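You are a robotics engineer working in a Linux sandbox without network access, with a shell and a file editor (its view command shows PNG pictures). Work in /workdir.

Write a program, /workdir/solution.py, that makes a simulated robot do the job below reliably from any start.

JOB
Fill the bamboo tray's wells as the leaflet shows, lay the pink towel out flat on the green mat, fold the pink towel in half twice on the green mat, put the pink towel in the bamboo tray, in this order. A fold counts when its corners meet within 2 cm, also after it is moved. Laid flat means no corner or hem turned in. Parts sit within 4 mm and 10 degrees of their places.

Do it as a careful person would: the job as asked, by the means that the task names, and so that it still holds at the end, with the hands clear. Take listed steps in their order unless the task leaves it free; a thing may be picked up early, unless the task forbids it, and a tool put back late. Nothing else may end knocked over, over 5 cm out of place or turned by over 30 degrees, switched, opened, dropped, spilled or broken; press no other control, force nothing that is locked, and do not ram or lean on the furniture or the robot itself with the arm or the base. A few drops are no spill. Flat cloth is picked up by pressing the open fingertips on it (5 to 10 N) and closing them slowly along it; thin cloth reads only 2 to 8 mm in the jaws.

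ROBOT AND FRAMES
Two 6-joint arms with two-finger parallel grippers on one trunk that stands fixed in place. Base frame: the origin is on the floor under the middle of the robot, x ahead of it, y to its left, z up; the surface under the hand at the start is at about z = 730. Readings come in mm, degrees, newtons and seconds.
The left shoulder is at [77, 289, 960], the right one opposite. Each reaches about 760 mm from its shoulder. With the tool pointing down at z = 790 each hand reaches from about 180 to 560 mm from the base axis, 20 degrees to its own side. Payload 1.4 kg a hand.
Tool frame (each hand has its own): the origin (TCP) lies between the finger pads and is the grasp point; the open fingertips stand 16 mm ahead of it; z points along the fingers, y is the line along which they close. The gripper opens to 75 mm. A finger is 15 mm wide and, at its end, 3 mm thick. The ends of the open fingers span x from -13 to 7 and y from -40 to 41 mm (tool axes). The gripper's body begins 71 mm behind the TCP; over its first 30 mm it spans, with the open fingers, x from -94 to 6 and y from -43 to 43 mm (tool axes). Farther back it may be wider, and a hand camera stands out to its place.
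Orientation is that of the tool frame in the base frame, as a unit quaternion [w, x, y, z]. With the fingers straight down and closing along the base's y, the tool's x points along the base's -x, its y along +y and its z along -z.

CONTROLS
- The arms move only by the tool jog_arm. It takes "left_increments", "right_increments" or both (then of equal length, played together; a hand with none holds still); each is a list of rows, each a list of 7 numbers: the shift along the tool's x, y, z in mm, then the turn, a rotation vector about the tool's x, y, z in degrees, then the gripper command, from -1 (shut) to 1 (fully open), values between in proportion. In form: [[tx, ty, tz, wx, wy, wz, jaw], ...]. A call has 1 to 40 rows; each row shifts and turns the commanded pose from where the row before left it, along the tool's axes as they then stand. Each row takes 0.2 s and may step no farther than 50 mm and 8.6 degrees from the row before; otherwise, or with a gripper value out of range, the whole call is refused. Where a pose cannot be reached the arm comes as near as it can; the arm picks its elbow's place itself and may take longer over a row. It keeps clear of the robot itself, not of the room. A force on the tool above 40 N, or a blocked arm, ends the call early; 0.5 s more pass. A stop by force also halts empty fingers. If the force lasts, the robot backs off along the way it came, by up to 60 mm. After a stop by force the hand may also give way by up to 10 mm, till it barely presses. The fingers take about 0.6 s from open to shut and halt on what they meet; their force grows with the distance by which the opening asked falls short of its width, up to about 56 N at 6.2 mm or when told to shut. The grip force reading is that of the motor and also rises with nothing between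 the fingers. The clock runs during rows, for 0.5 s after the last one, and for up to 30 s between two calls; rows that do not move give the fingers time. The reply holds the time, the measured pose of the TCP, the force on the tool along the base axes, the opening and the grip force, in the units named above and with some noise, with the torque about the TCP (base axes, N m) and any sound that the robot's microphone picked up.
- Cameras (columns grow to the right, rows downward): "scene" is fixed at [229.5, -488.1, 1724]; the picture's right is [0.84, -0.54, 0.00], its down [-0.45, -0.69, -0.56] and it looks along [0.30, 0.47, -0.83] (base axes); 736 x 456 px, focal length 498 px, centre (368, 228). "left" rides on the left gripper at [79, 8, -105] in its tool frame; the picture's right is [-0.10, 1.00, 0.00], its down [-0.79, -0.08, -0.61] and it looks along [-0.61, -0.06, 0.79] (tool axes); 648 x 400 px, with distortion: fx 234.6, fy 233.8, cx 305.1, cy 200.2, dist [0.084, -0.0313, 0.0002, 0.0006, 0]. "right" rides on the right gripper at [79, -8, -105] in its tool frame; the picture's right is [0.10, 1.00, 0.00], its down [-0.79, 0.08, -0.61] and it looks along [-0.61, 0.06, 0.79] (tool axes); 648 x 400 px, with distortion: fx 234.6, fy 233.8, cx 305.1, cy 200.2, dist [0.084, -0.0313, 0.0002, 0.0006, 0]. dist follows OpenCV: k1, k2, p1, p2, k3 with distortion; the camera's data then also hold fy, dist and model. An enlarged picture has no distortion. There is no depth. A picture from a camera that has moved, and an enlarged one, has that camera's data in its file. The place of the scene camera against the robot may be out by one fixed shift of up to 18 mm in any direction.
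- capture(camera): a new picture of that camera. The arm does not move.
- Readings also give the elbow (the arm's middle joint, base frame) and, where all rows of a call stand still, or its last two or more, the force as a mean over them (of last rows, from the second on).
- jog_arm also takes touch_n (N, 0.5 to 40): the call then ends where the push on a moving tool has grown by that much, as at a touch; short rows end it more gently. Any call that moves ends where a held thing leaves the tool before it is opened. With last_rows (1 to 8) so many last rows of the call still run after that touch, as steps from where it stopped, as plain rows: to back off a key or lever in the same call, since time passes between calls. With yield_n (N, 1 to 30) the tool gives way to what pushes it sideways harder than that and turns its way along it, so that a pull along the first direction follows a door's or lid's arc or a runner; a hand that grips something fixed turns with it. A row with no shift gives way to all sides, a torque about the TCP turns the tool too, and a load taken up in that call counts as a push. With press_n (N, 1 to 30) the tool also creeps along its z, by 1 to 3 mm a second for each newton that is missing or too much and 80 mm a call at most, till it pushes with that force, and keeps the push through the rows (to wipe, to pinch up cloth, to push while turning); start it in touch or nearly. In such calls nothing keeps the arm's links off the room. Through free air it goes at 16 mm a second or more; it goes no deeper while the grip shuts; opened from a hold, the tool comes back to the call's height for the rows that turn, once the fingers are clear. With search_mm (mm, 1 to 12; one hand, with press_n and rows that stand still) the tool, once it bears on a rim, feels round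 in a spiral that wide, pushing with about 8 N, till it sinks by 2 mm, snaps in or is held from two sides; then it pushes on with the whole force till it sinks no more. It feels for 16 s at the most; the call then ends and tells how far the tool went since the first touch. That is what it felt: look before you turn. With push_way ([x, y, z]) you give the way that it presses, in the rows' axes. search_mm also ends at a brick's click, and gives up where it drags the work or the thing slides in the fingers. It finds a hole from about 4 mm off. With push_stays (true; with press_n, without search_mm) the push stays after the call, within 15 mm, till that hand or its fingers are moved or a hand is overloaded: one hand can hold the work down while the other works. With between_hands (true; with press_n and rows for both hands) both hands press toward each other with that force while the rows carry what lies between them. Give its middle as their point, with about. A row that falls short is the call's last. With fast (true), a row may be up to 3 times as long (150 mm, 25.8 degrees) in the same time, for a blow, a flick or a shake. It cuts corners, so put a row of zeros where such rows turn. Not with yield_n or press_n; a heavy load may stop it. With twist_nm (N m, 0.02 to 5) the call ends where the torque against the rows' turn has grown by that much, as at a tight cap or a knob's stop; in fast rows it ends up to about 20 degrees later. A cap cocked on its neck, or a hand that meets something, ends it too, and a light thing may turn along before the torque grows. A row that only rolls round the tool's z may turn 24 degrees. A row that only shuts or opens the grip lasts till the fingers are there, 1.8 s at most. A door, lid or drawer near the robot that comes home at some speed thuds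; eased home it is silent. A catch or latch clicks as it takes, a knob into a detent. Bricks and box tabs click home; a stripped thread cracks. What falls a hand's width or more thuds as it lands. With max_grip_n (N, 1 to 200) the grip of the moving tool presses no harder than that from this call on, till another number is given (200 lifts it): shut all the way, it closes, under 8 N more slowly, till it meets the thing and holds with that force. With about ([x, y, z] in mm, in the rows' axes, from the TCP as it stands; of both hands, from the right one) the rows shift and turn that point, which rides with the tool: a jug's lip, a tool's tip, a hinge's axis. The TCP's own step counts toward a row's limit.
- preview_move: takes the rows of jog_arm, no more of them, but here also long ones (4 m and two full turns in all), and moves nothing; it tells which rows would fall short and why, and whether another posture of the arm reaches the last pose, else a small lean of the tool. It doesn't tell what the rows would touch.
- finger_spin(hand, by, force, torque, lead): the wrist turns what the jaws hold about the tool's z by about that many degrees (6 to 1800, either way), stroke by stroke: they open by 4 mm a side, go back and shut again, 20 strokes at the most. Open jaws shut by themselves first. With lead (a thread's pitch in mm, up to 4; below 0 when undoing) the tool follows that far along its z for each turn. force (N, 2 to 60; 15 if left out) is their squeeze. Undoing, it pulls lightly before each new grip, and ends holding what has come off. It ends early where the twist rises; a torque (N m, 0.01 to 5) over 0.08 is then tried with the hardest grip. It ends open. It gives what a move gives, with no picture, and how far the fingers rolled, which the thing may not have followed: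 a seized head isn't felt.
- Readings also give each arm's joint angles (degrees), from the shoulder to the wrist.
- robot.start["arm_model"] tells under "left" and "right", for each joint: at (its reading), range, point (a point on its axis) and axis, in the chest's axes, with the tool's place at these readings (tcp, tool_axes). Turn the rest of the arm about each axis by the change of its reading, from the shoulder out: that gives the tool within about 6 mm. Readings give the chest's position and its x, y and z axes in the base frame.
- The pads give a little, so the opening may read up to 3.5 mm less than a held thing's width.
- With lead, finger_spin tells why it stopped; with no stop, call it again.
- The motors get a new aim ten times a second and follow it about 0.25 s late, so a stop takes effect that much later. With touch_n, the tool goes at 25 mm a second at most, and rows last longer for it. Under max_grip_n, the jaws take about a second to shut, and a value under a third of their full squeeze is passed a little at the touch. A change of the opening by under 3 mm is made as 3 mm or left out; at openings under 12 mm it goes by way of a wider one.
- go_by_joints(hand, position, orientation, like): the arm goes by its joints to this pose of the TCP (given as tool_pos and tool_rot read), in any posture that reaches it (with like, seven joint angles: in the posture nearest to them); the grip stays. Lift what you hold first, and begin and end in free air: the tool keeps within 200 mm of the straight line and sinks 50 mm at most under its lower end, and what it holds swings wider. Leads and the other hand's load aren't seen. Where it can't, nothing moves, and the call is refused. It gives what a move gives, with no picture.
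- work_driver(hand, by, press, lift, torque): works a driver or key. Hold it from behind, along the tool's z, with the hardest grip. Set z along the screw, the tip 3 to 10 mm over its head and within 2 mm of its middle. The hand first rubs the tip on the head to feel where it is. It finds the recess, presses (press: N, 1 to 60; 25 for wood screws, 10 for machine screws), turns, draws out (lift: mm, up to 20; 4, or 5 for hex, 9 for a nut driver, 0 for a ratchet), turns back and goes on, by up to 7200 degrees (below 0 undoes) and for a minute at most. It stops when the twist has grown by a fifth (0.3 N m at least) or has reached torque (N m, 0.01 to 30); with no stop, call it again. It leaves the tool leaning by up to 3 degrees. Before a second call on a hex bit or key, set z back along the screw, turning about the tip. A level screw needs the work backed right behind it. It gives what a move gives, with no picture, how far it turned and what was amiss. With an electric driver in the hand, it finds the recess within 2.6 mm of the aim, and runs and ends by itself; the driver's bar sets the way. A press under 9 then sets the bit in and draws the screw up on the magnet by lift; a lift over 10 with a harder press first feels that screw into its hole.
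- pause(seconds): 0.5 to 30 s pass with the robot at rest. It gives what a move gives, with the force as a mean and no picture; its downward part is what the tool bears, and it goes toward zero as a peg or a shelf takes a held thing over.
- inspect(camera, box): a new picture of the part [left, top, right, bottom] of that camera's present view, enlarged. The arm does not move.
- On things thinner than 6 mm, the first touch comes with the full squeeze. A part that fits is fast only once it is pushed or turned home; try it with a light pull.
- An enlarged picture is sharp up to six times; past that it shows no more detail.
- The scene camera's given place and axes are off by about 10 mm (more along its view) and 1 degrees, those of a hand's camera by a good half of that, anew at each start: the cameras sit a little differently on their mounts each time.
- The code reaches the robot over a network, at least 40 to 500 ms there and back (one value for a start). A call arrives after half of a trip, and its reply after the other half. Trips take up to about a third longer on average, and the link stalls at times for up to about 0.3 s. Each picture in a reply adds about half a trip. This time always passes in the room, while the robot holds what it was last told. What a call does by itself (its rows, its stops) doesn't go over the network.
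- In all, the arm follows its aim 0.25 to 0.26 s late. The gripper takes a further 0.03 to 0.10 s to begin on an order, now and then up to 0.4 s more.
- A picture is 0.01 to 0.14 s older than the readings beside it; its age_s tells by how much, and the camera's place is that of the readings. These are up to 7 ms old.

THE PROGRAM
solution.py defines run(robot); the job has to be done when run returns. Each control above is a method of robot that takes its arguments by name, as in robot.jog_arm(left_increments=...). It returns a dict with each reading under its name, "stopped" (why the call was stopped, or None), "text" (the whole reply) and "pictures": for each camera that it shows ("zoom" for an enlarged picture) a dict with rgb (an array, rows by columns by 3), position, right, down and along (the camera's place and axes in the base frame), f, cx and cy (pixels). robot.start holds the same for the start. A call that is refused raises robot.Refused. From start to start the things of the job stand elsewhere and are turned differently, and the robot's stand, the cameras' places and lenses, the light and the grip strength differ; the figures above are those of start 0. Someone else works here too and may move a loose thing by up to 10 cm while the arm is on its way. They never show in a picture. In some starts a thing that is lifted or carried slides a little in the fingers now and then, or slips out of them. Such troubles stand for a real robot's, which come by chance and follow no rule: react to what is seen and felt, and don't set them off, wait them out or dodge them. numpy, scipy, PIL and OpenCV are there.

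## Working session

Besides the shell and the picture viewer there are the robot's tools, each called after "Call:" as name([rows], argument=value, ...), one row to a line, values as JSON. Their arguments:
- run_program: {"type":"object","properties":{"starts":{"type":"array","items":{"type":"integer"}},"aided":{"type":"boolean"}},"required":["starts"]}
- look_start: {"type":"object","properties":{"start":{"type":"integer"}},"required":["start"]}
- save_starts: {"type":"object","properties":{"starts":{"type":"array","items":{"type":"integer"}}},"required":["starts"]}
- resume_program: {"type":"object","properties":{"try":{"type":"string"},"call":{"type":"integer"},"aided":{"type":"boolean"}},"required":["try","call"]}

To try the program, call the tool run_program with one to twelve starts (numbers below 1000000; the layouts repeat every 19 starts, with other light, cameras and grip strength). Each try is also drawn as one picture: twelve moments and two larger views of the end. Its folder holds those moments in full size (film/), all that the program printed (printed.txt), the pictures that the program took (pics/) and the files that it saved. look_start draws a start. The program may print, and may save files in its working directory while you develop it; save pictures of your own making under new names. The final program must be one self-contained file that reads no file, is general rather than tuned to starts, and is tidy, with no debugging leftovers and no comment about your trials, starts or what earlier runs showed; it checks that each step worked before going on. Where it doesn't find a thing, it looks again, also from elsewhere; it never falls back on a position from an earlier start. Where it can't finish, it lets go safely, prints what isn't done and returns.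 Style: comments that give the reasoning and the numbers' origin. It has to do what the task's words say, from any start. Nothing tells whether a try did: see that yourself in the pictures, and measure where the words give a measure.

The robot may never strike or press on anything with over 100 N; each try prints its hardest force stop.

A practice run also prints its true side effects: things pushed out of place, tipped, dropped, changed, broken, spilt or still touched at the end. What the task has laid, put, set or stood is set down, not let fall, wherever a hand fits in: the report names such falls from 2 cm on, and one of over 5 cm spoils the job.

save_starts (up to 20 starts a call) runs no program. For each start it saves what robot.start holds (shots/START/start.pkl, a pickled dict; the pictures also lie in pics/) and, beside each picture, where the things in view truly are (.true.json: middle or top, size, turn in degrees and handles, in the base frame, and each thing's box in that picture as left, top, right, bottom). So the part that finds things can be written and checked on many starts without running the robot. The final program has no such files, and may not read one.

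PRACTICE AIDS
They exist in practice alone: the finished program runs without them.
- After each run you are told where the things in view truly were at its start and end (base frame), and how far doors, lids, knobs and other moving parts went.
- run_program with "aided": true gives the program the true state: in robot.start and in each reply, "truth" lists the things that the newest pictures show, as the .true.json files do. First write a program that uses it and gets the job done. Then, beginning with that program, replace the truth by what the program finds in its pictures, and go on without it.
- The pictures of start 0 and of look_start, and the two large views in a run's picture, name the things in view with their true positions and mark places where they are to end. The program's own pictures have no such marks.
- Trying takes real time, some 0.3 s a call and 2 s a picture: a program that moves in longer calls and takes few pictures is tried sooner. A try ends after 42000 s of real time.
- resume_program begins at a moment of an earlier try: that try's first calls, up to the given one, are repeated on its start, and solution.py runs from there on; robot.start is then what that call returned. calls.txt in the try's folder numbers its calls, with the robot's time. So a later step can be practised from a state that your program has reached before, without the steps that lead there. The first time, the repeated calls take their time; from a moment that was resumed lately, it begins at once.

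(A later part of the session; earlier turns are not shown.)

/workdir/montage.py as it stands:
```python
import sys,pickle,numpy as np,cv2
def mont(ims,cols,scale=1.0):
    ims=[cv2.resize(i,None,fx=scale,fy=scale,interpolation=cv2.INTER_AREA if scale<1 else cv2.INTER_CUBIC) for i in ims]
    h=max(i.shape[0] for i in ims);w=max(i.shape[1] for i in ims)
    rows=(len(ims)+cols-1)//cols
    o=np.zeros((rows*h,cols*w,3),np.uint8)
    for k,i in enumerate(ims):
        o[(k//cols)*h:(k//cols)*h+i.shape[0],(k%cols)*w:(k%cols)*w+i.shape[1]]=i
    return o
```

```bash
cd /workdir && cat p3_move.py p5_towel.py
```

```text
# ---------------------------------------------------------------------------------------------
# Moving. All poses here are true ones; the calibration turns them into the robot's own.
# ---------------------------------------------------------------------------------------------

# How far friction leaves each joint behind its command, measured on moves through free air.
LAG = vec(0.1, 0.3, 0.3, 0.8, 0.6, 0.8)
ROW_SECONDS, ROWS_A_CALL = 0.2, 40
FULL_OPENING = 75.0
PARTS_TOP = 816.0  # no part stands higher, in the tray or in its well
# The hand's bulk in tool axes, from the job's text: fingertips, the corners of the gripper's
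# body with its rails, the camera, and the wrist's motors.
HAND_POINTS = np.array(
    [(x, y, 16) for x in (-13, 7) for y in (-12, 12)]
    + [(x, y, z) for x in (-94, 6) for y in (-55, 55) for z in (-71, -101)]
    + [(x, y, z) for x in (62, 102) for y in (-28, 28) for z in (-85, -128)]
    + [(-44 + x, y, -180) for x, y in ((-70, 0), (70, 0), (0, -70), (0, 70))], float)


def eased(count):
    """`count` fractions up to 1 that speed up over the first two rows and slow down over the last
    three, so that the soft joints do not overshoot and what hangs in the hand does not swing."""
    k = np.arange(count)
    speed = np.minimum(1, np.minimum((k + 1) / 2.5, (count - k) / 3.5))
    return np.cumsum(speed) / speed.sum()


class Rig:
    """The robot, with what is known about it and the table."""

    def __init__(self, robot):
        self.robot = robot
        self.calibration = Calibration(robot.start)
        self.leaflet = None
        self.standing = [(0, 0, *TRAY_HALF)]  # where parts stand in the tray: u, v and half sizes
        self.joints, self.width, self.jaw, self.aim = {}, {}, {}, {}
        self._read(robot.start)
        for hand in HANDS:
            self.aim[hand] = self.joints[hand]
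            self.jaw[hand] = min(self.width[hand] + 0.5, FULL_OPENING)

    def _read(self, reply):
        self.reply = reply
        for hand in HANDS:
            if hand + "_tool_pos" in reply:
                self.joints[hand] = inverse(hand, vec(*reply[hand + "_tool_pos"]),
                                            from_quaternion(reply[hand + "_tool_rot"]))
                self.width[hand] = reply[hand + "_width"]

    def pose(self, hand):
        return forward(hand, self.joints[hand] + self.calibration.offsets(hand))

    def joints_for(self, hand, place, axes):
        return inverse(hand, place, axes) - self.calibration.offsets(hand)

    def room(self, hand, place, axes):
        """How freely the hand can take this pose: the least of its joints' room (degrees) and of
        half its distance (mm) from the things around. Below zero it can't."""
        points = place + HAND_POINTS @ axes.T
        # The beam that carries the arms ends 135 mm ahead of the base axis and below z = 900.
        gaps = [np.maximum(points[:, 0] - 150, points[:, 2] - 910).min(),
                points[4:, 2].min() - MAT_Z - 8]
        if self.leaflet is not None:
            # It leans back by about 25 degrees and is 265 mm high; 15 mm are kept from it.
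            u, v, z = from_base(self.leaflet, points).T
            gaps.append(np.max([0.4 * (z - MAT_Z) - u, abs(v) - LEAFLET_HALF,
                                z - MAT_Z - 265], 0).min() - 15)
        u, v, z = from_base(self.calibration.tray, points[4:]).T
        for at_u, at_v, half_u, half_v, top in [(0, 0, *TRAY_HALF, RACK_Z)] + [
                (*box, PARTS_TOP) for box in self.standing]:
            gaps.append(np.max([abs(u - at_u) - half_u, abs(v - at_v) - half_v, z - top], 0).min() - 6)
        return min(joint_room(self.joints_for(hand, place, axes)), min(gaps) / 2)

    def _rows(self, hand, joint_rows, openings):
        """jog_arm rows that lead the joints through these angles. Each joint is commanded ahead
        by its lag, to the side that it moves to."""
        before = self.joints[hand]
        lead = np.clip(self.aim[hand] - before, -1.8 * LAG, 1.8 * LAG)
        place, axes = forward(hand, before + lead)
        rows = []
        for q, opening in zip(joint_rows, openings):
            step = q - before
            settle = np.where(step * lead > 0, 3.0, 0.25)  # degrees of travel to take up the lag
            lead = lead + (LAG * np.sign(step) - lead) * (1 - np.exp(-abs(step) / settle))
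            new_place, new_axes = forward(hand, q + lead)
            rows.append([*((new_place - place) @ axes), *turn_vector(axes.T @ new_axes),
                         2 * opening / FULL_OPENING - 1])
            before, place, axes = q, new_place, new_axes
        self.aim[hand], self.jaw[hand] = before + lead, openings[-1]
        return [[round(float(number), 4) for number in row] for row in rows]

    def play(self, joint_rows, openings=None, rest=0, **options):
        """Runs rows of joint angles for one hand or both, then `rest` still rows. `openings`
        gives a hand's opening in mm, as one number or one for each row. True if nothing stopped it."""
        rows = {}
        for hand, qs in joint_rows.items():
            opening = np.broadcast_to((openings or {}).get(hand, self.jaw[hand]), len(qs))
            rows[hand] = self._rows(hand, [*qs] + [qs[-1]] * rest,
                                    [*opening] + [opening[-1]] * rest)
        for first in range(0, len(qs) + rest, ROWS_A_CALL):
            self._read(self.robot.jog_arm(**{hand + "_increments": some[first:first + ROWS_A_CALL]
                                             for hand, some in rows.items()}, **options))
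            if self.reply["stopped"]:
                for hand in rows:
                    self.aim[hand] = self.joints[hand]
                return False
        return True

    def move(self, paths, speed=150.0, openings=None, rest=0, **options):
        """Leads one hand or both in straight lines through lists of poses, equally many for each.
        `speed` is in mm a second; turning by a degree takes as long as going 5 mm."""
        keys = {hand: [self.pose(hand), *poses] for hand, poses in paths.items()}
        legs = np.max([[max(length(b[0] - a[0]), 5 * length(turn_vector(a[1].T @ b[1])), 1e-3)
                        for a, b in zip(poses, poses[1:])] for poses in keys.values()], 0)
        steady = legs.sum() / (speed * ROW_SECONDS)
        count = math.ceil(steady + min(2.2, 2 * steady))
        phases = np.interp(eased(count) * legs.sum(), np.r_[0, np.cumsum(legs)],
                           range(len(legs) + 1))
        joint_rows = {hand: [] for hand in keys}
        for hand, poses in keys.items():
            for phase in phases:
                leg = min(int(phase), len(legs) - 1)
                (a, a_axes), (b, b_axes), part = poses[leg], poses[leg + 1], phase - leg
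                q = self.joints_for(hand, a + part * (b - a),
                                    a_axes @ turn(part * turn_vector(a_axes.T @ b_axes)))
                if joint_room(q) < min(-3, joint_room(self.joints[hand]) - 1):
                    note("out of reach", hand, a + part * (b - a), q)  # DEV
                    raise Trouble(f"the way is out of the {hand} arm's reach")
                joint_rows[hand].append(q)
        return self.play(joint_rows, openings, rest, **options)

    def travel(self, goals, openings=None, rest=1):
        """Takes empty hands to poses by their joints, which always stays within reach, lifted
        where the arc between would dip below the lower of its ends."""
        goal = {hand: self.joints_for(hand, *pose) for hand, pose in goals.items()}
        count = 3
        while True:
            joint_rows, longest = {}, 0
            for hand, q in goal.items():
                start = self.joints[hand]
                floor = min(forward(hand, start)[0][2], forward(hand, q)[0][2], 900)
                poses, joint_rows[hand] = [forward(hand, start)], []
                for part in eased(count):
                    row = start + part * (q - start)
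                    place, axes = forward(hand, row)
                    if place[2] < floor - 1:
                        row = inverse(hand, at_height(place, floor), axes)
                    joint_rows[hand].append(row)
                    poses.append(forward(hand, row))
                longest = max([longest] + [max(length(b[0] - a[0]) / 44,
                                               length(turn_vector(a[1].T @ b[1])) / 6.8)
                                           for a, b in zip(poses, poses[1:])])
            if longest <= 1:  # rows stay short of jog_arm's limits, with the lead added
                break
            count += 1
        if not self.play(joint_rows, openings, rest):
            raise Trouble("an arm was stopped on its way: " + self.reply["stopped"])

    def settle(self, goals, within=1.0, tries=4):
        """Corrects until the readings put the fingertips within so many mm of their goals."""
        for _ in range(tries):
            off = {hand: [pose] for hand, pose in goals.items()
                   if length(self.pose(hand)[0] - pose[0]) > within}
            if not off:
                return
            self.move(off, speed=60)

    def shift(self, offsets, speed=100.0, **options):
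        """Moves hands by offsets, without turning them."""
        return self.move({hand: [(self.pose(hand)[0] + offset, self.pose(hand)[1])]
                          for hand, offset in offsets.items()}, speed, **options)

    def grip(self, openings, **options):
        """Only opens or shuts: each hand goes through its openings (mm), one a row."""
        openings = {hand: np.atleast_1d(some) for hand, some in openings.items()}
        return self.play({hand: [self.joints[hand]] * len(some) for hand, some in openings.items()},
                         openings, **options)

    def snap(self, hand, box=None):
        """A picture from a hand's camera; with `box`, that part of it enlarged."""
        if box is None:
            data = self.robot.capture(camera=hand)["pictures"][hand]
        else:
            data = self.robot.inspect(camera=hand, box=[int(b) for b in box])["pictures"]["zoom"]
        return self.calibration.take(data, hand)

    def look(self, hand):
        """A whole picture with the hand itself blacked out, placed by the edges it shows."""
        picture = self.snap(hand)
        picture.rgb[picture.hand_mask(self.width[hand])] = 0
        picture.fitted = self.calibration.observe(picture)
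        keep("look", picture)  # DEV
        return picture

    def close_up(self, picture, points, margin):
        """An enlarged picture of the points, from where the whole `picture` was just taken."""
        pixels = picture.project(np.asarray(points))
        low = np.clip(pixels.min(0) - margin, 0, picture.size - 40)
        high = np.clip(pixels.max(0) + margin, low + 40, picture.size)
        close = self.snap(picture.hand, [*low, *high])
        keep("close", close)  # DEV
        return close


# ---------------------------------------------------------------------------------------------
# The first look round
# ---------------------------------------------------------------------------------------------

SIDE = {"left": 1, "right": -1}
TIPS_BOX = (195, 110, 415, 246)  # holds both open fingertips wherever the camera sits on its mount
# Views for the left hand, mirrored for the right: place, heading, pitch and roll. They are high
# above the table, on its near half, and differ in every joint so that the offsets show.
SURVEY_VIEWS = (((260, 210, 1000), 0, 8, 0), ((330, 330, 990), -50, 10, 12),
                ((300, 170, 960), 35, 5, -12), ((370, 260, 930), -10, 12, 0))
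SPARE_VIEWS = (((300, 480, 1000), -20, 12, 0), ((380, 180, 1020), 60, 15, 0))


def mirrored(hand, place, heading, pitch, roll):
    s = SIDE[hand]
    return vec(*place) * (1, s, 1), attitude(s * heading, pitch, s * roll)


def rest_pose(hand):
    """Above the near edge of the table on the hand's own side, out of the other's way."""
    return mirrored(hand, (250, 400, 980), 10, 5, 0)


def fit_best(calibration, part, spread, guesses, pictures, outline):
    """Fits the pictures from each guess of the mat's or the tray's pose. Gives, best first, how
    many points of that outline fitted and the calibration that goes with it."""
    before, fits = (calibration.state, calibration.cov), []
    for guess in guesses:
        calibration.state, calibration.cov = before[0].copy(), before[1].copy()
        calibration.forget(part, spread, guess)
        fitted = calibration.observe(*pictures)
        fits.append((fitted[outline], calibration.state, calibration.cov))
    calibration.state, calibration.cov = before
    note("fits", guesses, [int(fit[0]) for fit in fits])  # DEV
    return sorted(fits, key=lambda fit: -fit[0])


def adopt(calibration, fit, pictures):
    calibration.state, calibration.cov = fit[1:]
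    for picture in pictures:
        calibration.observe(picture)


def fit_mat(rig, pictures):
    """Finds the mat and fits it to the pictures. Uncalibrated views disagree by centimetres, so
    besides the best placement the best one square to the robot is tried, for either hand's views."""
    guesses = [find_mat(pictures, range(-20, 21, 2)), find_mat(pictures, [0])]
    guesses += [find_mat([p for p in pictures if p.hand == hand], [0]) for hand in HANDS]
    guesses = [guess for k, guess in enumerate(guesses)
               if all(length((guess - other) * (1, 1, 6)) > 30 for other in guesses[:k])]
    best = fit_best(rig.calibration, Calibration.MAT, (25, 25, 3), guesses, pictures, 0)[0]
    found = best[0] > 35 * len(pictures)  # a true fit has 60 points a picture or more
    if found:
        adopt(rig.calibration, best, pictures)
    return found


def fit_tray(rig, pictures):
    """Finds the tray anew and fits it to the pictures. The end with the wells is the one at which
    clearly more of their rims fit."""
    pose = find_tray(pictures)
    if pose is None:
        return False
    best, other = fit_best(rig.calibration, Calibration.TRAY, (15, 15, 4),
                           [pose, pose - 180 * Z], pictures, 2)
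    found = best[0] > 30 + 1.5 * other[0]
    if found:
        adopt(rig.calibration, best, pictures)
    return found


def survey(rig):
    """Calibrates both hands and finds the mat, the tray and the leaflet. Gives the pictures."""
    calibration = rig.calibration
    pictures, tip_views, uncalibrated = [], {hand: [] for hand in HANDS}, set(HANDS)
    for number, view in enumerate(SURVEY_VIEWS + SPARE_VIEWS, 1):
        rig.travel({hand: mirrored(hand, *view) for hand in HANDS},
                   {hand: FULL_OPENING for hand in HANDS}, rest=2)
        for hand in HANDS:
            pictures.append(rig.snap(hand))
            if hand in uncalibrated:
                tip_views[hand].append(rig.snap(hand, TIPS_BOX))
        if number < len(SURVEY_VIEWS):
            continue
        for hand in sorted(uncalibrated):
            tips = find_fingertips(tip_views[hand])
            if tips is not None and calibration.fit_fingertips(tip_views[hand][-1], tips):
                uncalibrated.remove(hand)
        for picture in pictures:
            calibration.pose(picture)
            if picture.hand not in uncalibrated:
                picture.rgb[picture.hand_mask(FULL_OPENING)] = 0
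        if not uncalibrated and fit_mat(rig, pictures) and fit_tray(rig, pictures):
            rig.leaflet = find_leaflet(pictures)
            for picture in pictures: keep("survey", picture)  # DEV
            return pictures
    raise Trouble("the fingertips, the mat or the tray could not be made out")


def other(hand):
    return HANDS[hand == "left"]


def look_over(rig, points, earlier=(), hands=HANDS):
    """Takes an empty hand to where its camera sees the most of the points, as steeply as it can
    and from another side than the earlier pictures did, and gives the picture."""
    middle, options = points.mean(0), []
    for hand in hands:
        radial = bearing(middle - ARM_BASE[hand])
        mount, mount_axes = rig.calibration.camera_in_tool(hand)
        for swing, back, height in itertools.product((0, -35, 35, -70, 70), (30, 110, 190, 270),
                                                     (380, 310)):
            eye = at_height(middle, MAT_Z + height) - back * toward(radial + swing)
            # The picture is clear of the fingers from the tool's axis to 38 degrees ahead of it.
            axes = attitude(radial + swing, math.degrees(math.atan2(back, height)) - 19)
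            pose = eye - axes @ mount, axes
            if rig.room(hand, *pose) < 3:
                continue
            local = (points - eye) @ axes @ mount_axes
            across, down = local[:, 0] / local[:, 2], local[:, 1] / local[:, 2]
            seen = (abs(across) < 1.1) & (down > -0.76) & (down < np.where(abs(across) < 0.2, 0.3, 0))
            fresh = min([length(eye - picture.place) for picture in earlier] + [220]) / 220
            options.append((seen.mean() + 0.6 * fresh - back / 1000 - abs(swing) / 700
                            - length(pose[0] - rig.pose(hand)[0]) / 4000, hand, pose))
    if not options:
        raise Trouble("no camera can be brought over the place to be looked at")
    _, hand, pose = max(options, key=lambda option: option[0])
    rig.travel({hand: pose, other(hand): rest_pose(other(hand))}, {hand: FULL_OPENING}, rest=2)
    return rig.look(hand)


# ---------------------------------------------------------------------------------------------
# Seeing the towel
# ---------------------------------------------------------------------------------------------

TOWEL_LONG, TOWEL_SHORT = 418.0, 276.0  # measured on the towel lying flat
CLOTH_Z = 735.0  # the top of one layer


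class Cloth:
    """The towel's footprint: what some picture shows pink and none shows bare, so that several
    views carve away what a heap's height adds to each."""

    def __init__(self, pictures, mat, z=CLOTH_Z):
        plan = Plan(mat[:2] - (350, 490), mat[:2] + (350, 490), 2)
        points = plan.points(z)
        u, v, _ = from_base(mat, points).transpose(2, 0, 1)
        on_mat = in_box(u, v, MAT_HALF[0] - 15, MAT_HALF[1] - 15) > 0
        pink, bare, glare, seen = np.zeros((4, *u.shape), bool)
        for picture in pictures:
            view = picture.colours(points)
            blown = (view[..., 0] > 240) & (view[..., 2] >= view[..., 1]) & on_mat
            pale = ndimage.binary_erosion((is_pale(view) > 0.7) & (is_pink(view) < 0.1) & ~blown,
                                          iterations=2)  # blurred edges are pale too, but thin
            pink |= is_pink(view) > 0.3
            bare |= (is_mat(view) > 0.6) | pale
            glare |= blown
            seen |= view.max(-1) > 8
        mask = ndimage.binary_opening((pink | glare) & ~bare, np.ones((3, 3)))
        labels, count = ndimage.label(mask)
        self.area, self.whole, self.tips = 0.0, False, []
        if not count:
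            return
        mask = labels == 1 + np.argmax(ndimage.sum(pink, labels, range(1, count + 1)))
        mask = ndimage.binary_fill_holes(ndimage.binary_closing(mask, np.ones((3, 3))))
        around = ndimage.binary_dilation(mask, iterations=3) & ~mask
        contour = max(cv2.findContours(np.uint8(mask), cv2.RETR_EXTERNAL, cv2.CHAIN_APPROX_NONE)[0],
                      key=len)[:, 0]
        self.area = mask.sum() * plan.cell**2
        self.whole = (around & ~seen).sum() < 12
        self.plan, self.mask, self.points = plan, mask, points[mask]
        self.outline = evenly(points[contour[:, 1], contour[:, 0]], 2.0)
        self.tips = self._find_tips()

    def covers(self, points):
        cells = np.round((np.asarray(points)[..., :2] - self.plan.low) / self.plan.cell).astype(int)
        return self.mask[tuple(np.moveaxis(np.clip(cells, 0, np.array(self.mask.shape) - 1), -1, 0))]

    def _find_tips(self):
        """Where the outline comes to a point, judged over 30 mm to either side."""
        line = self.outline
        before, after = (unit(np.roll(line, k, 0) - line) for k in (15, -15))
        inward = unit(before + after)
        angle = np.degrees(np.arccos(np.clip((before * after).sum(1), -1, 1)))
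        angle[~self.covers(line + 8 * inward)] = 180
        sharpest = (angle == ndimage.minimum_filter1d(angle, 21, mode="wrap")) & (angle < 140)
        tips = []
        for k in np.flatnonzero(sharpest):
            # A corner that lies out has two straight hems, 80 mm long at least, at a right angle.
            hems = [line.take(k + way * np.arange(5, 41), 0, mode="wrap") for way in (-1, 1)]
            sides = [unit(hem[-1] - hem[0]) for hem in hems]
            bow = max(abs(np.cross(hem - hem[0], side)[:, 2]).max() for hem, side in zip(hems, sides))
            square = ramp(abs(sides[0] @ sides[1]), 0.4, 0.15) * ramp(bow, 8, 3)
            tips.append(Tip(line[k], inward[k], angle[k], sides, square))
        return tips


Tip = collections.namedtuple("Tip", "point inward angle sides square")


def long_hem(cloth):
    """The two tips most likely to be the ends of a long hem, the left one first: about as far
    apart as that hem is long, and best of all square corners whose sides point at each other."""
    def likelihood(pair):
        way = pair[0].point - pair[1].point
        score = -max(TOWEL_LONG - 5 - length(way), 2.5 * (length(way) - TOWEL_LONG - 10), 0)
        for tip in pair:
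            aligned = max(abs(side @ unit(way)) for side in tip.sides)
            score += 60 * tip.square * ramp(aligned, 0.85, 0.97) - max(tip.angle - 100, 0)
        return score

    return sorted(max(itertools.combinations(cloth.tips, 2), key=likelihood),
                  key=lambda tip: -tip.point[1])


def evenly(line, step):
    """A closed line, smoothed a little and with its points `step` apart."""
    line = ndimage.gaussian_filter1d(line, 1.0, axis=0, mode="wrap")
    line = np.vstack([line, line[:1]])
    along = np.r_[0, np.cumsum(length(np.diff(line, axis=0)))]
    return np.stack([np.interp(np.arange(0, along[-1], step), along, k) for k in line.T], 1)


def see_towel(rig, expected, views=2):
    """Looks at the towel where it is expected, from at least so many sides and until all of its
    outline has been seen. If it is not there, the whole mat is searched."""
    mat, pictures = rig.calibration.mat, []
    quarters = [to_base(mat, [(u - 60, v + dv, MAT_Z) for u in (-200, 0, 150) for dv in (-150, 150)])
                for v in (250, -250, 0)]
    for _ in range(6):
        pictures.append(look_over(rig, expected, pictures))
        cloth = Cloth(pictures, rig.calibration.mat)
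        if cloth.area > 0.08 * TOWEL_LONG * TOWEL_SHORT:
            expected = cloth.outline[::15]
            if cloth.whole and len(pictures) >= views:
                keep("cloth", pictures[-1], outline=cloth.outline, tips=[tuple(t) for t in cloth.tips], area=cloth.area)  # DEV
                return cloth
        elif quarters:
            expected = quarters.pop(0)
    raise Trouble("the towel cannot be seen whole")


# ---------------------------------------------------------------------------------------------
# Handling cloth. Places here are those of the point between the fingertips.
# ---------------------------------------------------------------------------------------------

TIP = vec(-3, 0, TIP_AHEAD)  # the middle of the fingers' ends, in tool axes
LEANS = sorted(np.arange(-40, 76, 2.5), key=abs)


def tip_pose(point, axes):
    return point - axes @ TIP, axes


def tip_of(rig, hand):
    place, axes = rig.pose(hand)
    return place + axes @ TIP


def within_reach(rig, hand, point, axes):
    """The pose with the fingertips at the point, leaned away from the shoulder or toward it no
    more than the arm needs; None if no lean will do."""
    for angle in LEANS:
        pose = tip_pose(point, leaning(axes, point - ARM_BASE[hand], angle))
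        if rig.room(hand, *pose) > 1:
            return pose
    return None


def carry(rig, paths, speed=150.0, **options):
    """Leads fingertips through (point, axes) waypoints. Cloth does not mind how the hand leans,
    so the axes give way wherever the arm could not follow otherwise."""
    keys = {hand: [(tip_of(rig, hand), rig.pose(hand)[1]), *path] for hand, path in paths.items()}
    legs = np.max([[length(b[0] - a[0]) for a, b in zip(path, path[1:])]
                   for path in keys.values()], 0)
    poses = {hand: [] for hand in paths}
    for hand, path in keys.items():
        for (a, a_axes), (b, b_axes), leg in zip(path, path[1:], legs):
            for part in np.linspace(0, 1, 2 + int(leg / 50))[1:]:
                pose = within_reach(rig, hand, a + part * (b - a),
                                    a_axes @ turn(part * turn_vector(a_axes.T @ b_axes)))
                if pose is None:
                    raise Trouble(f"the towel's way is out of the {hand} arm's reach")
                poses[hand].append(pose)
    return rig.move(poses, speed, **options)


def plan_pinch(rig, hand, point, heading, leeway, pitch=0.0):
    """The tool axes nearest to this heading and pitch with which the hand can pinch at the point,
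    and how far off they are. Both fingertips must bear alike, so the hand is never rolled."""
    options = [(abs(swing) * 0.6 + abs(tilt - pitch), swing, tilt)
               for swing in range(-int(leeway // 10) * 10, int(leeway) + 1, 10)
               for tilt in range(-30, 46, 5)]
    for cost, swing, tilt in sorted(options):
        axes = attitude(heading + swing, tilt)
        if all(rig.room(hand, *tip_pose(at_height(point, MAT_Z + up), axes)) > 1 for up in (5, 70)):
            return axes, cost
    return None, math.inf


def pinch(rig, hand, point, axes, opening=50.0, press=6.0):
    """Presses the open fingertips on the cloth at the point and closes them along it. True if
    there is cloth in the jaws."""
    rig.travel({hand: tip_pose(at_height(point, MAT_Z + 80), axes)}, {hand: opening}, rest=0)
    # A pitched finger's end reaches 10 mm to either side of its middle, so one edge is lower.
    edge = 10 * abs(axes[2, 0])
    above = tip_pose(at_height(point, MAT_Z + 16 + edge), axes)
    rig.move({hand: [above]}, 120)
    rig.settle({hand: above}, within=2.0, tries=1)
    down = [round(float(k), 3) for k in -axes[2]]
    for _ in range(4):
        before = tip_of(rig, hand)[2]
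        rig.grip({hand: [opening] * 5}, press_n=press, push_way=down)
        note("pressed", tip_of(rig, hand) - at_height(point, MAT_Z + edge))  # DEV
        if before - tip_of(rig, hand)[2] < 2 or tip_of(rig, hand)[2] < MAT_Z + edge + 1:
            break
    keep("touch", rig.snap(hand, (175, 90, 435, 250)))  # DEV
    rig.grip({hand: opening * vec(0.6, 0.3, 0)}, press_n=press, push_way=down)
    keep("shut", rig.snap(hand, (175, 90, 435, 250)))  # DEV
    note("pinched", tip_of(rig, hand) - at_height(point, MAT_Z + edge), rig.width[hand])  # DEV
    return rig.width[hand] > 1.0
```

```bash
cd /workdir && for f in exp_flat1.py exp.py exphead.py devhead.py build.py lg kv.py mv.py cv.py t10.py; do echo "=== $f"; cat $f; done
```

```text
=== exp_flat1.py
def work_place(rig):
    c=rig.calibration
    tl=to_base(c.tray,[(a*100,b*165,0) for a in(-1,1) for b in(-1,1)])[:,1].max()
    return vec(max(c.mat[0]-275,255)+125,max(20,tl+240),0)
def tip_plan(rig,hand,tip,inset=20):
    p=tip.point+inset*tip.inward; h=bearing(tip.inward)
    a=plan_pinch(rig,hand,p,h,45,25); b=plan_pinch(rig,hand,p,h+180,45,0)
    return (p,)+(a if a[1]<=b[1] else b)
def let_go(rig,hands):
    rig.grip({h:50 for h in hands}); 
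    rig.move({h:[(rig.pose(h)[0]-30*rig.pose(h)[1][:,2]+10*Z,rig.pose(h)[1]),within_reach(rig,h,at_height(tip_of(rig,h),850),rig.pose(h)[1])] for h in hands},150)
def run(robot):
    rig=make_rig(robot)
    pics=survey(rig); W=work_place(rig); note('W',W)
    expected=Cloth(pics,rig.calibration.mat).outline[::15]
    for attempt in range(4):
        cloth=see_towel(rig,expected); tw('seen'); note('AREA',cloth.area,[(t.point[:2].round(),int(t.angle)) for t in cloth.tips if t.angle<115])
        if cloth.area>0.96e5: break
        L,R=long_hem(cloth); pl,pr=tip_plan(rig,'left',L),tip_plan(rig,'right',R); dirn=bearing(L.point-R.point)
        note('PAIR',L.point,R.point,dirn,pl[2],pr[2])
        if pl[2]+pr[2]>100 or abs(dirn-90)>65 or length(L.point-R.point)<320:
            hand='right' if pr[2]<40 else 'left'; p,axes,cost=tip_plan(rig,hand,R)
            rig.travel({other(hand):rest_pose(other(hand))})
            if not pinch(rig,hand,p,axes,60): let_go(rig,[hand]); continue
            a=attitude(bearing(W-ARM_BASE[hand]),15) if hand=='left' else attitude(70,15)
            carry(rig,{hand:[(at_height(p,790),axes),(to_base(W,(-90,-40,790)),a),(to_base(W,(-70,-160,790)),a),(to_base(W,(-70,-170,742)),a)]},150)
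            tw('towed'); note('width',rig.width[hand]); let_go(rig,[hand]); expected=to_base(W,[(a,b,735) for a in(-80,0,170) for b in(-200,0,200)]); continue
        rig.travel({'right':rest_pose('right')})
        ok=pinch(rig,'left',pl[0],pl[1],60)
        ok2=ok and pinch(rig,'right',pr[0],pr[1],60)
        if not ok2: let_go(rig,HANDS if ok else ['left']); continue
        d=length(pl[0]-pr[0]); a=attitude(0,20)
        carry(rig,{'left':[(at_height(pl[0],790),pl[1]),(to_base(W,(60,d/2,1000)),a)],'right':[(at_height(pr[0],790),pr[1]),(to_base(W,(60,-d/2,1000)),a)]},150,rest=1)
        shot(rig,'up',to_base(W,(60,0,880)),420)
        carry(rig,{'left':[(to_base(W,(60,215,1000)),a)],'right':[(to_base(W,(60,-215,1000)),a)]},25,touch_n=5)
        d=length(tip_of(rig,'left')-tip_of(rig,'right')); note('SPAN',d,rig.width); shot(rig,'taut',to_base(W,(60,0,880)),420)
        d-=8
        carry(rig,{h:[(to_base(W,(u,SIDE[h]*d/2,z)),attitude(0,pt)) for u,z,pt in((170,1010,20),(130,960,20),(-70,780,15),(-110,743,10))] for h in HANDS},130)
        shot(rig,'laid'); let_go(rig,HANDS)
        expected=to_base(W,[(a,b,735) for a in(-125,0,125) for b in(-200,0,200)])
=== exp.py
def run(robot):
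    rig=make_rig(robot,('013_start15',105)); rig.snap('left')
    C=corners()+gauge(rig); tw('start')
    far={'left':C[3],'right':C[2]}; near={'left':C[0],'right':C[1]}
    u=unit(at_height(C[3]+C[2]-C[0]-C[1],0)); v=np.cross(Z,u); yaw=bearing(u)
    P={'left':dict(heading=-90,pitch=0,opening=30,iu=3,iv=15),'right':dict(heading=90,pitch=0,opening=44,iu=10,iv=15)}
    rig.travel({h:rest_pose(h) for h in HANDS})
    ax={}; 
    for h in HANDS:
        p=P[h]; ax[h]=attitude(yaw+p['heading'],p['pitch']); pinch(rig,h,far[h]-u*p['iu']-SIDE[h]*v*p['iv'],ax[h],p['opening'])
    tw('pinched')
    def path(h,ks):
        a=at_height(tip_of(rig,h),0); b=at_height(near[h]+u*8-SIDE[h]*v*P[h]['iv'],0)
        return [(a+(b-a)*k+Z*(730+z),leaning(ax[h],u,l)) for k,z,l in ks]
    A={h:path(h,((0.03,30,0),(0.25,90,0),(0.5,115,10),(0.75,85,25),(0.95,35,35),(1,18,40))) for h in HANDS}
    carry(rig,{h:A[h][:3] for h in HANDS},120); shot(rig,'top'); [own(rig,h,'own') for h in HANDS]
    carry(rig,{h:A[h][3:] for h in HANDS},100,rest=1); shot(rig,'down'); [own(rig,h,'own') for h in HANDS]; note(rig.width)
    let_go(rig,HANDS); shot(rig,'free')
    see_towel(rig,corners())
=== exphead.py
def corners(): return truth('pink towel','own_corners')
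def tw(tag):
    C=corners(); note('TOWEL',tag,C.round().astype(int).tolist(),truth('pink towel','lies_open'),'top',truth('pink towel','top_z'),'sides',[int(length(C[i]-C[(i+1)%4])) for i in range(4)],[int(length(C[i]-C[i+2])) for i in range(2)])
def shot(rig,tag,P=None,rad=330):
    scene(rig,tag,corners().mean(0) if P is None else P,rad); tw(tag)
def gauge(rig): return at_height(rig.calibration.mat,0)-at_height(truth('green mat','top'),0)
def let_go(rig,hands,opening=30):
    rig.grip({h:opening for h in hands}); 
    rig.move({h:[(rig.pose(h)[0]-30*rig.pose(h)[1][:,2]+10*Z,rig.pose(h)[1]),within_reach(rig,h,at_height(tip_of(rig,h),850),rig.pose(h)[1])] for h in hands},150)
def own(rig,hand,tag): keep(tag,rig.snap(hand,(145,50,465,250)))
=== devhead.py
import pickle as _pk, time as _time, os as _os, traceback as _tb, copy as _copy
import numpy as _np
_np.set_printoptions(suppress=True, linewidth=200, precision=1)
_LOG=open('log.txt','w'); _KEPT=[]; _STATES={}; _D={'n':0,'t':0,'truth':None,'rig':None,'t0':_time.time()}
def note(*a):
    _LOG.write(f"#{_D['n']} {_D['t']:.0f}s "+' '.join(str(round(x,1)) if isinstance(x,float) else str(x) for x in a)+'\n'); _LOG.flush()
def keep(tag,picture,**extra):
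    d={k:v for k,v in picture.__dict__.items() if k!='rgb'}
    d.update(extra); d.update(tag=tag,n=_D['n'],truth=_D['truth'],rgb=picture.rgb.round().astype('uint8'))
    import cv2
    d['rgb']=cv2.imencode('.png',d['rgb'])[1]
    if _D['rig'] is not None: d['state']=_D['rig'].calibration.state.copy()
    _KEPT.append(d)
def truth(name,key='centre'):
    for t in _D['truth'] or []:
        if t['name']==name and key in t: return _np.array(t[key])
class Proxy:
    def __init__(s,robot): s._r=robot; s.start=robot.start; s.Refused=robot.Refused; _D['truth']=robot.start.get('truth')
    def __getattr__(s,name):
        f=getattr(s._r,name)
        def call(**k):
            if _D['rig'] is not None:
                _STATES[_D['n']]=_copy.deepcopy({a:b for a,b in _D['rig'].__dict__.items() if a not in('robot','reply','calibration')}|{'cal':_D['rig'].calibration.__dict__})
            _D['n']+=1; r=f(**k); _D['t']=r.get('t',_D['t'])
            if r.get('truth'):
                old={(t['name'],'centre' in t):t for t in _D['truth'] or []}; old.update({(t['name'],'centre' in t):t for t in r['truth']}); _D['truth']=list(old.values())
            if name not in('capture','inspect'):
                extra=[l[:170] for l in r['text'].split('\n') if not l.startswith(('left_','right_','chest','t:','right joints','left joints'))]
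                hs=[h for h in('left','right') if h+'_increments' in k]
                note('  jog',len(k.get(hs[0]+'_increments')) if hs else name,{a:b for a,b in k.items() if 'incr' not in a} or '',*[f"{h[0]} {r[h+'_tool_pos']} F{r[h+'_ft_force']} w{r[h+'_width']} g{r[h+'_gripper_force']}" for h in hs],extra or '')
            return r
        return call
def scene(rig,tag='scene',P=None,rad=300):
    if P is None: d=rig.robot.capture(camera='scene')['pictures']['scene']; rig.scene0={k:v for k,v in d.items() if k!='rgb'}
    else:
        c=rig.scene0; dd=_np.array(P,float)-c['position']; z=dd@c['along']; u=c['cx']+c['f']*(dd@c['right'])/z; v=c['cy']+c['f']*(dd@c['down'])/z; r=c['f']*rad/z
        u=min(max(u,20),716); v=min(max(v,20),436)
        d=rig.robot.inspect(camera='scene',box=[int(x) for x in(max(0,u-r),max(0,v-r*.62),min(736,u+r),min(456,v+r*.62))])['pictures']['zoom']
    keep(tag,Picture(d))
def make_rig(robot,resume=None):
    robot=Proxy(robot)
    if resume is None:
        rig=Rig(robot); rig.scene0={k:v for k,v in robot.start['pictures']['scene'].items() if k!='rgb'}
    else:
        st=_pk.load(open(f'/workdir/runs/{resume[0]}/states.pkl','rb'))[resume[1]]
        rig=Rig.__new__(Rig); rig.calibration=Calibration.__new__(Calibration); rig.calibration.__dict__.update(st.pop('cal')); rig.__dict__.update(st); rig.robot=robot; _D['n']=resume[1]
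        rig._read(robot.start)
    _D['rig']=rig; return rig
def finish():
    if _D['rig'] is not None: _STATES[_D['n']]=_copy.deepcopy({a:b for a,b in _D['rig'].__dict__.items() if a not in('robot','reply','calibration')}|{'cal':_D['rig'].calibration.__dict__})
    note('real time',_time.time()-_D['t0']); _pk.dump(_KEPT,open('kept.pkl','wb')); _pk.dump(_STATES,open('states.pkl','wb'))
=== build.py
import sys,glob,re
mode=sys.argv[1] if len(sys.argv)>1 else 'dev'
parts=sorted(glob.glob('p[1-8]_*.py'))
body=''.join(open(p).read() for p in parts)
if mode=='final':
    src=open('p0_doc.py').read()+body+open('p9_run.py').read()
    src=''.join(l for l in src.splitlines(True) if not l.rstrip().endswith('# DEV'))
else:
    src=open('devhead.py').read()+body+open('exphead.py').read()+open('p9_run.py' if mode=='dev' else mode).read()
    src+='''
_run=run
def run(robot):
    try: _run(robot)
    except Exception as e: note(_tb.format_exc()); print('EXC',repr(e)[:200])
    finally: finish()
'''
open('solution.py','w').write(src); compile(src,'solution.py','exec')
open('lib.py','w').write('def note(*a):\n    if VERBOSE[0]: print(*a)\nVERBOSE=[0]\ndef keep(*a,**k): pass\n'+body)
=== lg
#!/bin/bash
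# lg run [pattern] : log without noise
f=$(ls -d /workdir/runs/*$1 | tail -1); grep -v -e ' observe ' -e ' fits ' $f/log.txt | grep -E "${2:-.}" | cut -c1-${3:-200}
=== kv.py
"""kept.pkl viewer: kv.py run [sel] [cols] [width]; sel = tag names or indices (comma list, a:b ranges)"""
import sys,pickle,glob,numpy as np,cv2
import lib
from montage import mont
def folder(s):
    g=sorted(glob.glob('/workdir/runs/*'+s)) if not s[0].isdigit() or '_' not in s else sorted(glob.glob('/workdir/runs/'+s))
    return g[-1]
def kept(s):
    out=[]
    for d in pickle.load(open(folder(s)+'/kept.pkl','rb')):
        p=lib.Picture.__new__(lib.Picture); p.__dict__.update(d); p.rgb=cv2.imdecode(d['rgb'],1).astype(np.float32); out.append(p)
    return out
def u8(a): return np.ascontiguousarray(np.clip(a,0,255).astype(np.uint8))
def save(name,rgb): cv2.imwrite('/workdir/v/'+name+'.png',u8(rgb)[:,:,::-1])
def tr(p,name,key='centre'):
    for t in p.truth or []:
        if t['name']==name and key in t: return np.array(t[key])
def label(im,text):
    im=u8(im); cv2.putText(im,text,(4,16),0,0.55,(0,0,0),3); cv2.putText(im,text,(4,16),0,0.55,(255,255,0),1); return im
def select(K,sel):
    idx=[]
    for s in sel.split(','):
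        if ':' in s: idx+=list(range(len(K)))[slice(*[int(x) if x else None for x in s.split(':')])]
        elif s.lstrip('-').isdigit(): idx.append(int(s)%len(K))
        else: idx+=[i for i,p in enumerate(K) if p.tag.startswith(s)]
    return sorted(set(idx))
if __name__=='__main__':
    K=kept(sys.argv[1])
    if len(sys.argv)<3: print(' '.join(f'{i}:{p.tag}#{p.n}' for i,p in enumerate(K))); sys.exit()
    idx=select(K,sys.argv[2]); cols=int(sys.argv[3]) if len(sys.argv)>3 else 3; w=int(sys.argv[4]) if len(sys.argv)>4 else 500
    save('a',mont([label(cv2.resize(K[i].rgb,None,fx=w/K[i].rgb.shape[1],fy=w/K[i].rgb.shape[1],interpolation=cv2.INTER_AREA),f'{i} {K[i].tag} #{K[i].n}') for i in idx],cols))
=== mv.py
"""multi-run montage: mv.py run1,run2 sel cols width"""
from kv import *
ims=[]
for r in sys.argv[1].split(','):
    K=kept(r); w=int(sys.argv[4])
    for i in select(K,sys.argv[2]):
        p=K[i]; im=u8(p.rgb); s=w/im.shape[1]; im=cv2.resize(im,None,fx=s,fy=s,interpolation=cv2.INTER_AREA)
        C=tr(p,'pink towel','own_corners')
        if C is not None and len(sys.argv)>5:
            for k,q in enumerate(p.project(C)*s): cv2.putText(im,str(k),(int(q[0])-4,int(q[1])+4),0,.45,(255,255,255),1)
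        ims.append(label(im,f'{r[-8:]} {i} {p.tag}'))
save('a',mont(ims,int(sys.argv[3])))
=== cv.py
"""cloth views: cv.py runs [cols] [scale]"""
from kv import *
from lib import *
ims=[]
for r in sys.argv[1].split(','):
    K=kept(r)
    for i,p in enumerate(K):
        if p.tag!='cloth': continue
        mid=(p.outline.max(0)+p.outline.min(0))/2; pl=Plan(mid[:2]-(210,270),mid[:2]+(210,270),1); im=pl.view(p,735)
        if K[i-2].tag=='look':
            o=pl.view(K[i-2],735); m=im.max(-1)<6; im[m]=o[m]
        im=u8(im); px=lambda q:np.int32((q[...,:2]-pl.low)[...,::-1])
        cv2.polylines(im,[px(p.outline)],True,(255,255,0))
        for t in p.tips: cv2.line(im,px(t[0]),px(t[0]+20*t[1]),(0,0,255),2)
        C=tr(p,'pink towel','own_corners')
        im=u8(im[::-1,::-1]); f=lambda q:(np.array([540,420])-px(q)).tolist()
        if C is not None:
            C=C+at_height(p.state[36:39],0)-at_height(tr(p,'green mat','top'),0)
            for k,q in enumerate(C): cv2.circle(im,f(q),3,(255,0,0),-1); cv2.putText(im,str(k),f(q),0,.7,(255,255,255),2)
        sc=float(sys.argv[3]) if len(sys.argv)>3 else .7
        ims.append(label(cv2.resize(im,None,fx=sc,fy=sc,interpolation=cv2.INTER_AREA),f'{r.split("start")[-1]} #{p.n} {p.area/1000:.0f}'))
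save('b',mont(ims,int(sys.argv[2]) if len(sys.argv)>2 else 4))
=== t10.py
from kv import *
from lib import *
np.set_printoptions(suppress=True,precision=0,linewidth=200)
def mkrig(run,n):
    st=pickle.load(open(folder(run)+'/states.pkl','rb'))[n]
    rig=Rig.__new__(Rig); rig.calibration=Calibration.__new__(Calibration); rig.calibration.__dict__.update(st.pop('cal')); rig.__dict__.update(st); return rig
if __name__=='__main__':
    rig=mkrig('010_start13',42); print(rig.leaflet)
    for p in (vec(470,10,1000),vec(400,10,900),vec(260,10,770),vec(220,10,742)):
        for a in range(-30,60,15):
            pose=tip_pose(p,leaning(attitude(0,20),p-ARM_BASE['right'],a)); print(p,a,rig.joints_for('right',*pose),round(rig.room('right',*pose)))
```

View /workdir/start0/pics/000_scene.png

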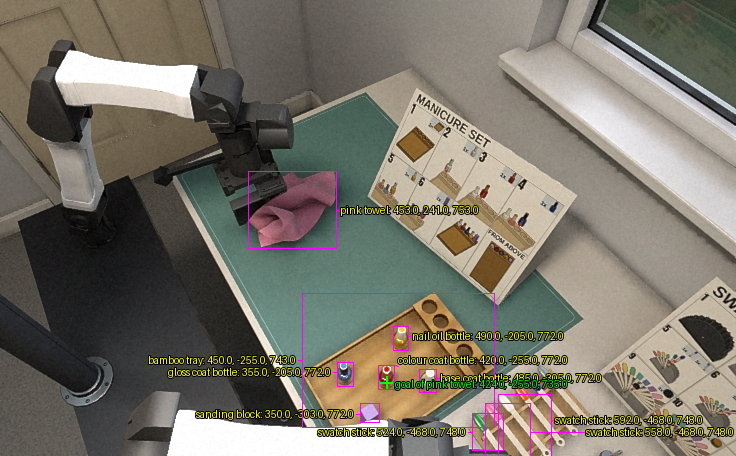

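```bash
cd /workdir && ./lg 014_start15 . 220 | head -60; python kv.py 014_start15; cat shots/0/pics/*scene*.true.json | head -c 3500
```

```text
#106 0s TOWEL start [[209, 225, 734], [229, -188, 735], [502, -178, 733], [485, 240, 733]] 1.0 top 738.0 sides [413, 273, 418, 276] [498, 498]
#107 164s   jog 16  l [251.9, 402.6, 979.9] F[-1.6, -0.9, -1.1] w74.5 g0.1 r [259.2, -399.5, 983.2] F[1.6, 0.1, 2.1] w74.9 g0.0 
#108 168s   jog 17  l [484.7, 223.7, 824.2] F[-2.9, 0.3, 0.6] w30.0 g0.0 
#109 170s   jog 5  l [482.6, 225.2, 759.9] F[0.1, 0.9, 1.5] w30.0 g0.0 
#110 171s   jog 1  l [481.6, 224.3, 760.2] F[-3.1, 1.3, 0.7] w30.0 g0.0 
#111 172s   jog 5 {'press_n': 6.0, 'push_way': [-0.0, -0.0, 1.0]} l [479.2, 224.5, 749.2] F[0.0, 1.0, 2.6] w30.0 g0.1 
#111 172s pressed [-2.8  1.4  4.5]
#112 174s   jog 5 {'press_n': 6.0, 'push_way': [-0.0, -0.0, 1.0]} l [479.1, 224.9, 746.7] F[-0.4, -0.4, 9.1] w30.0 g0.3 
#112 174s pressed [-2.9  1.9  2. ]
#113 175s   jog 5 {'press_n': 6.0, 'push_way': [-0.0, -0.0, 1.0]} l [479.1, 224.8, 747.0] F[-0.1, 0.1, 6.7] w30.0 g0.0 
#113 175s pressed [-2.9  1.8  2.3]
#115 177s   jog 3 {'press_n': 6.0, 'push_way': [-0.0, -0.0, 1.0]} l [480.0, 228.8, 749.0] F[2.3, 0.7, 5.7] w1.6 g53.8 
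#116 177s pinched [-1.8  6.1  4.4] 1.6
#117 182s   jog 18  r [496.2, -164.6, 828.6] F[-4.6, -0.7, 0.5] w43.7 g0.1 
#118 183s   jog 5  r [492.0, -164.3, 762.9] F[0.0, 0.2, 1.6] w43.7 g0.1 
#119 184s   jog 1  r [494.4, -164.5, 762.5] F[-3.4, -1.5, 0.8] w43.7 g0.1 
#120 186s   jog 5 {'press_n': 6.0, 'push_way': [-0.0, -0.0, 1.0]} r [494.9, -163.5, 750.9] F[-3.4, -1.0, 1.6] w43.7 g0.1 
#120 186s pressed [ 0.3 -0.   3.1]
#121 187s   jog 5 {'press_n': 6.0, 'push_way': [-0.0, -0.0, 1.0]} r [494.6, -164.0, 748.3] F[-3.5, -0.2, 9.3] w43.7 g0.1 
#121 187s pressed [ 0.  -0.6  0.5]
#123 189s   jog 3 {'press_n': 6.0, 'push_way': [-0.0, -0.0, 1.0]} r [496.9, -166.6, 748.6] F[-4.3, -1.8, 6.5] w0.0 g41.8 
#124 189s pinched [ 2.5 -3.4  0.8] 0.0
#124 189s TOWEL pinched [[213, 228, 734], [236, -190, 735], [504, -176, 731], [479, 244, 736]] 1.0 top 740.0 sides [418, 268, 420, 266] [497, 497]
#125 191s   jog 10  l [440.4, 225.2, 796.1] F[0.2, -0.6, -0.7] w1.2 g54.8 r [459.6, -169.6, 794.8] F[0.5, 0.2, -0.1] w0.0 g41.9 ['stopped in row 4 (right hand): the held thing left the tool; the commanded pose is now the
#126 191s TOWEL top [[212, 227, 734], [237, -190, 735], [514, -164, 733], [438, 240, 785]] 0.97 top 785.0 sides [417, 278, 414, 232] [494, 477]
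#128 191s Traceback (most recent call last):
  File "solution.py", line 1222, in run
    try: _run(robot)
         ~~~~^^^^^^^
  File "solution.py", line 1216, in run
    carry(rig,{h:A[h][3:] for h in HANDS},100,rest=1); shot(rig,'down'); [own(rig,h,'own') for h in HANDS]; note(rig.width)
    ~~~~~^^^^^^^^^^^^^^^^^^^^^^^^^^^^^^^^^^^^^^^^^^^^
  File "solution.py", line 1151, in carry
    raise Trouble(f"the towel's way is out of the {hand} arm's reach")
<run_path>.Trouble: the towel's way is out of the left arm's reach
#128 191s real time 494.3
0:touch#114 1:shut#116 2:touch#122 3:shut#124 4:top#126 5:own#127 6:own#128
{"time_s": 0.0, "things": [{"name": "base coat bottle", "centre": [485.0, -305.0, 772.0], "size": [31.0, 31.0, 74.0], "yaw": -90.0, "tilt": 0, "foot_top_z": [735.0, 809.0], "box": [419, 369, 436, 392]}, {"name": "colour coat bottle", "centre": [420.0, -255.0, 772.0], "size": [31.0, 31.0, 74.0], "yaw": -90.0, "tilt": 0, "foot_top_z": [735.0, 809.0], "box": [378, 365, 394, 389]}, {"name": "gloss coat bottle", "centre": [355.0, -205.0, 772.0], "size": [31.0, 31.0, 74.0], "yaw": -90.0, "tilt": 0, "foot_top_z": [735.0, 809.0], "box": [337, 362, 353, 386]}, {"name": "nail oil bottle", "centre": [490.0, -205.0, 772.0], "size": [31.0, 31.0, 74.0], "yaw": -90.0, "tilt": 0, "foot_top_z": [735.0, 809.0], "box": [393, 326, 408, 350]}, {"name": "sanding block", "centre": [350.0, -303.0, 772.0], "size": [25.0, 25.0, 75.0], "yaw": -90.0, "tilt": 0, "foot_top_z": [735.0, 810.0], "box": [360, 403, 379, 422]}, {"name": "pink towel", "centre": [453.0, 241.0, 753.0], "corners": [[350.0, 171.0, 733.0], [558.0, 184.0, 749.0], [616.0, 284.0, 733.0], [413.0, 319.0, 733.0]], "top_z": 801.0, "own_corners": [[498.0, 336.0, 733.0], [398.0, 247.0, 733.0], [350.0, 171.0, 733.0], [616.0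, 284.0, 733.0]], "lies_open": 0.3, "box": [248, 171, 336, 248]}, {"name": "green mat", "top": [560.0, 65.0, 730.0], "size": [880.0, 600.0], "yaw": 90.0}, {"name": "bamboo tray", "top": [424.0, -255.0, 735.0], "size": [190.0, 267.0], "yaw": -90.0}, {"name": "swatch stick", "centre": [524.0, -468.0, 748.0], "size": [136.0, 17.0, 5.0], "yaw": 89.0, "tilt": 0, "foot_top_z": [745.0, 750.0], "box": [472, 413, 503, 450]}, {"name": "swatch stick", "centre": [558.0, -468.0, 748.0], "size": [136.0, 17.0, 5.0], "yaw": 90.0, "tilt": 0, "foot_top_z": [745.0, 750.0], "box": [485, 403, 530, 456]}, {"name": "bamboo tray", "centre": [450.0, -255.0, 743.0], "size": [200.0, 330.0, 26.0], "yaw": -90.0, "tilt": 0, "foot_top_z": [730.0, 756.0], "box": [302, 293, 494, 427]}, {"name": "swatch stick", "centre": [592.0, -468.0, 748.0], "size": [136.0, 17.0, 5.0], "yaw": 91.0, "tilt": 0, "foot_top_z": [745.0, 750.0], "box": [498, 394, 551, 456]}]}
```

```bash
cd /workdir && python kv.py 014_start15 0:7 4 400
```

```text
(no output)
```

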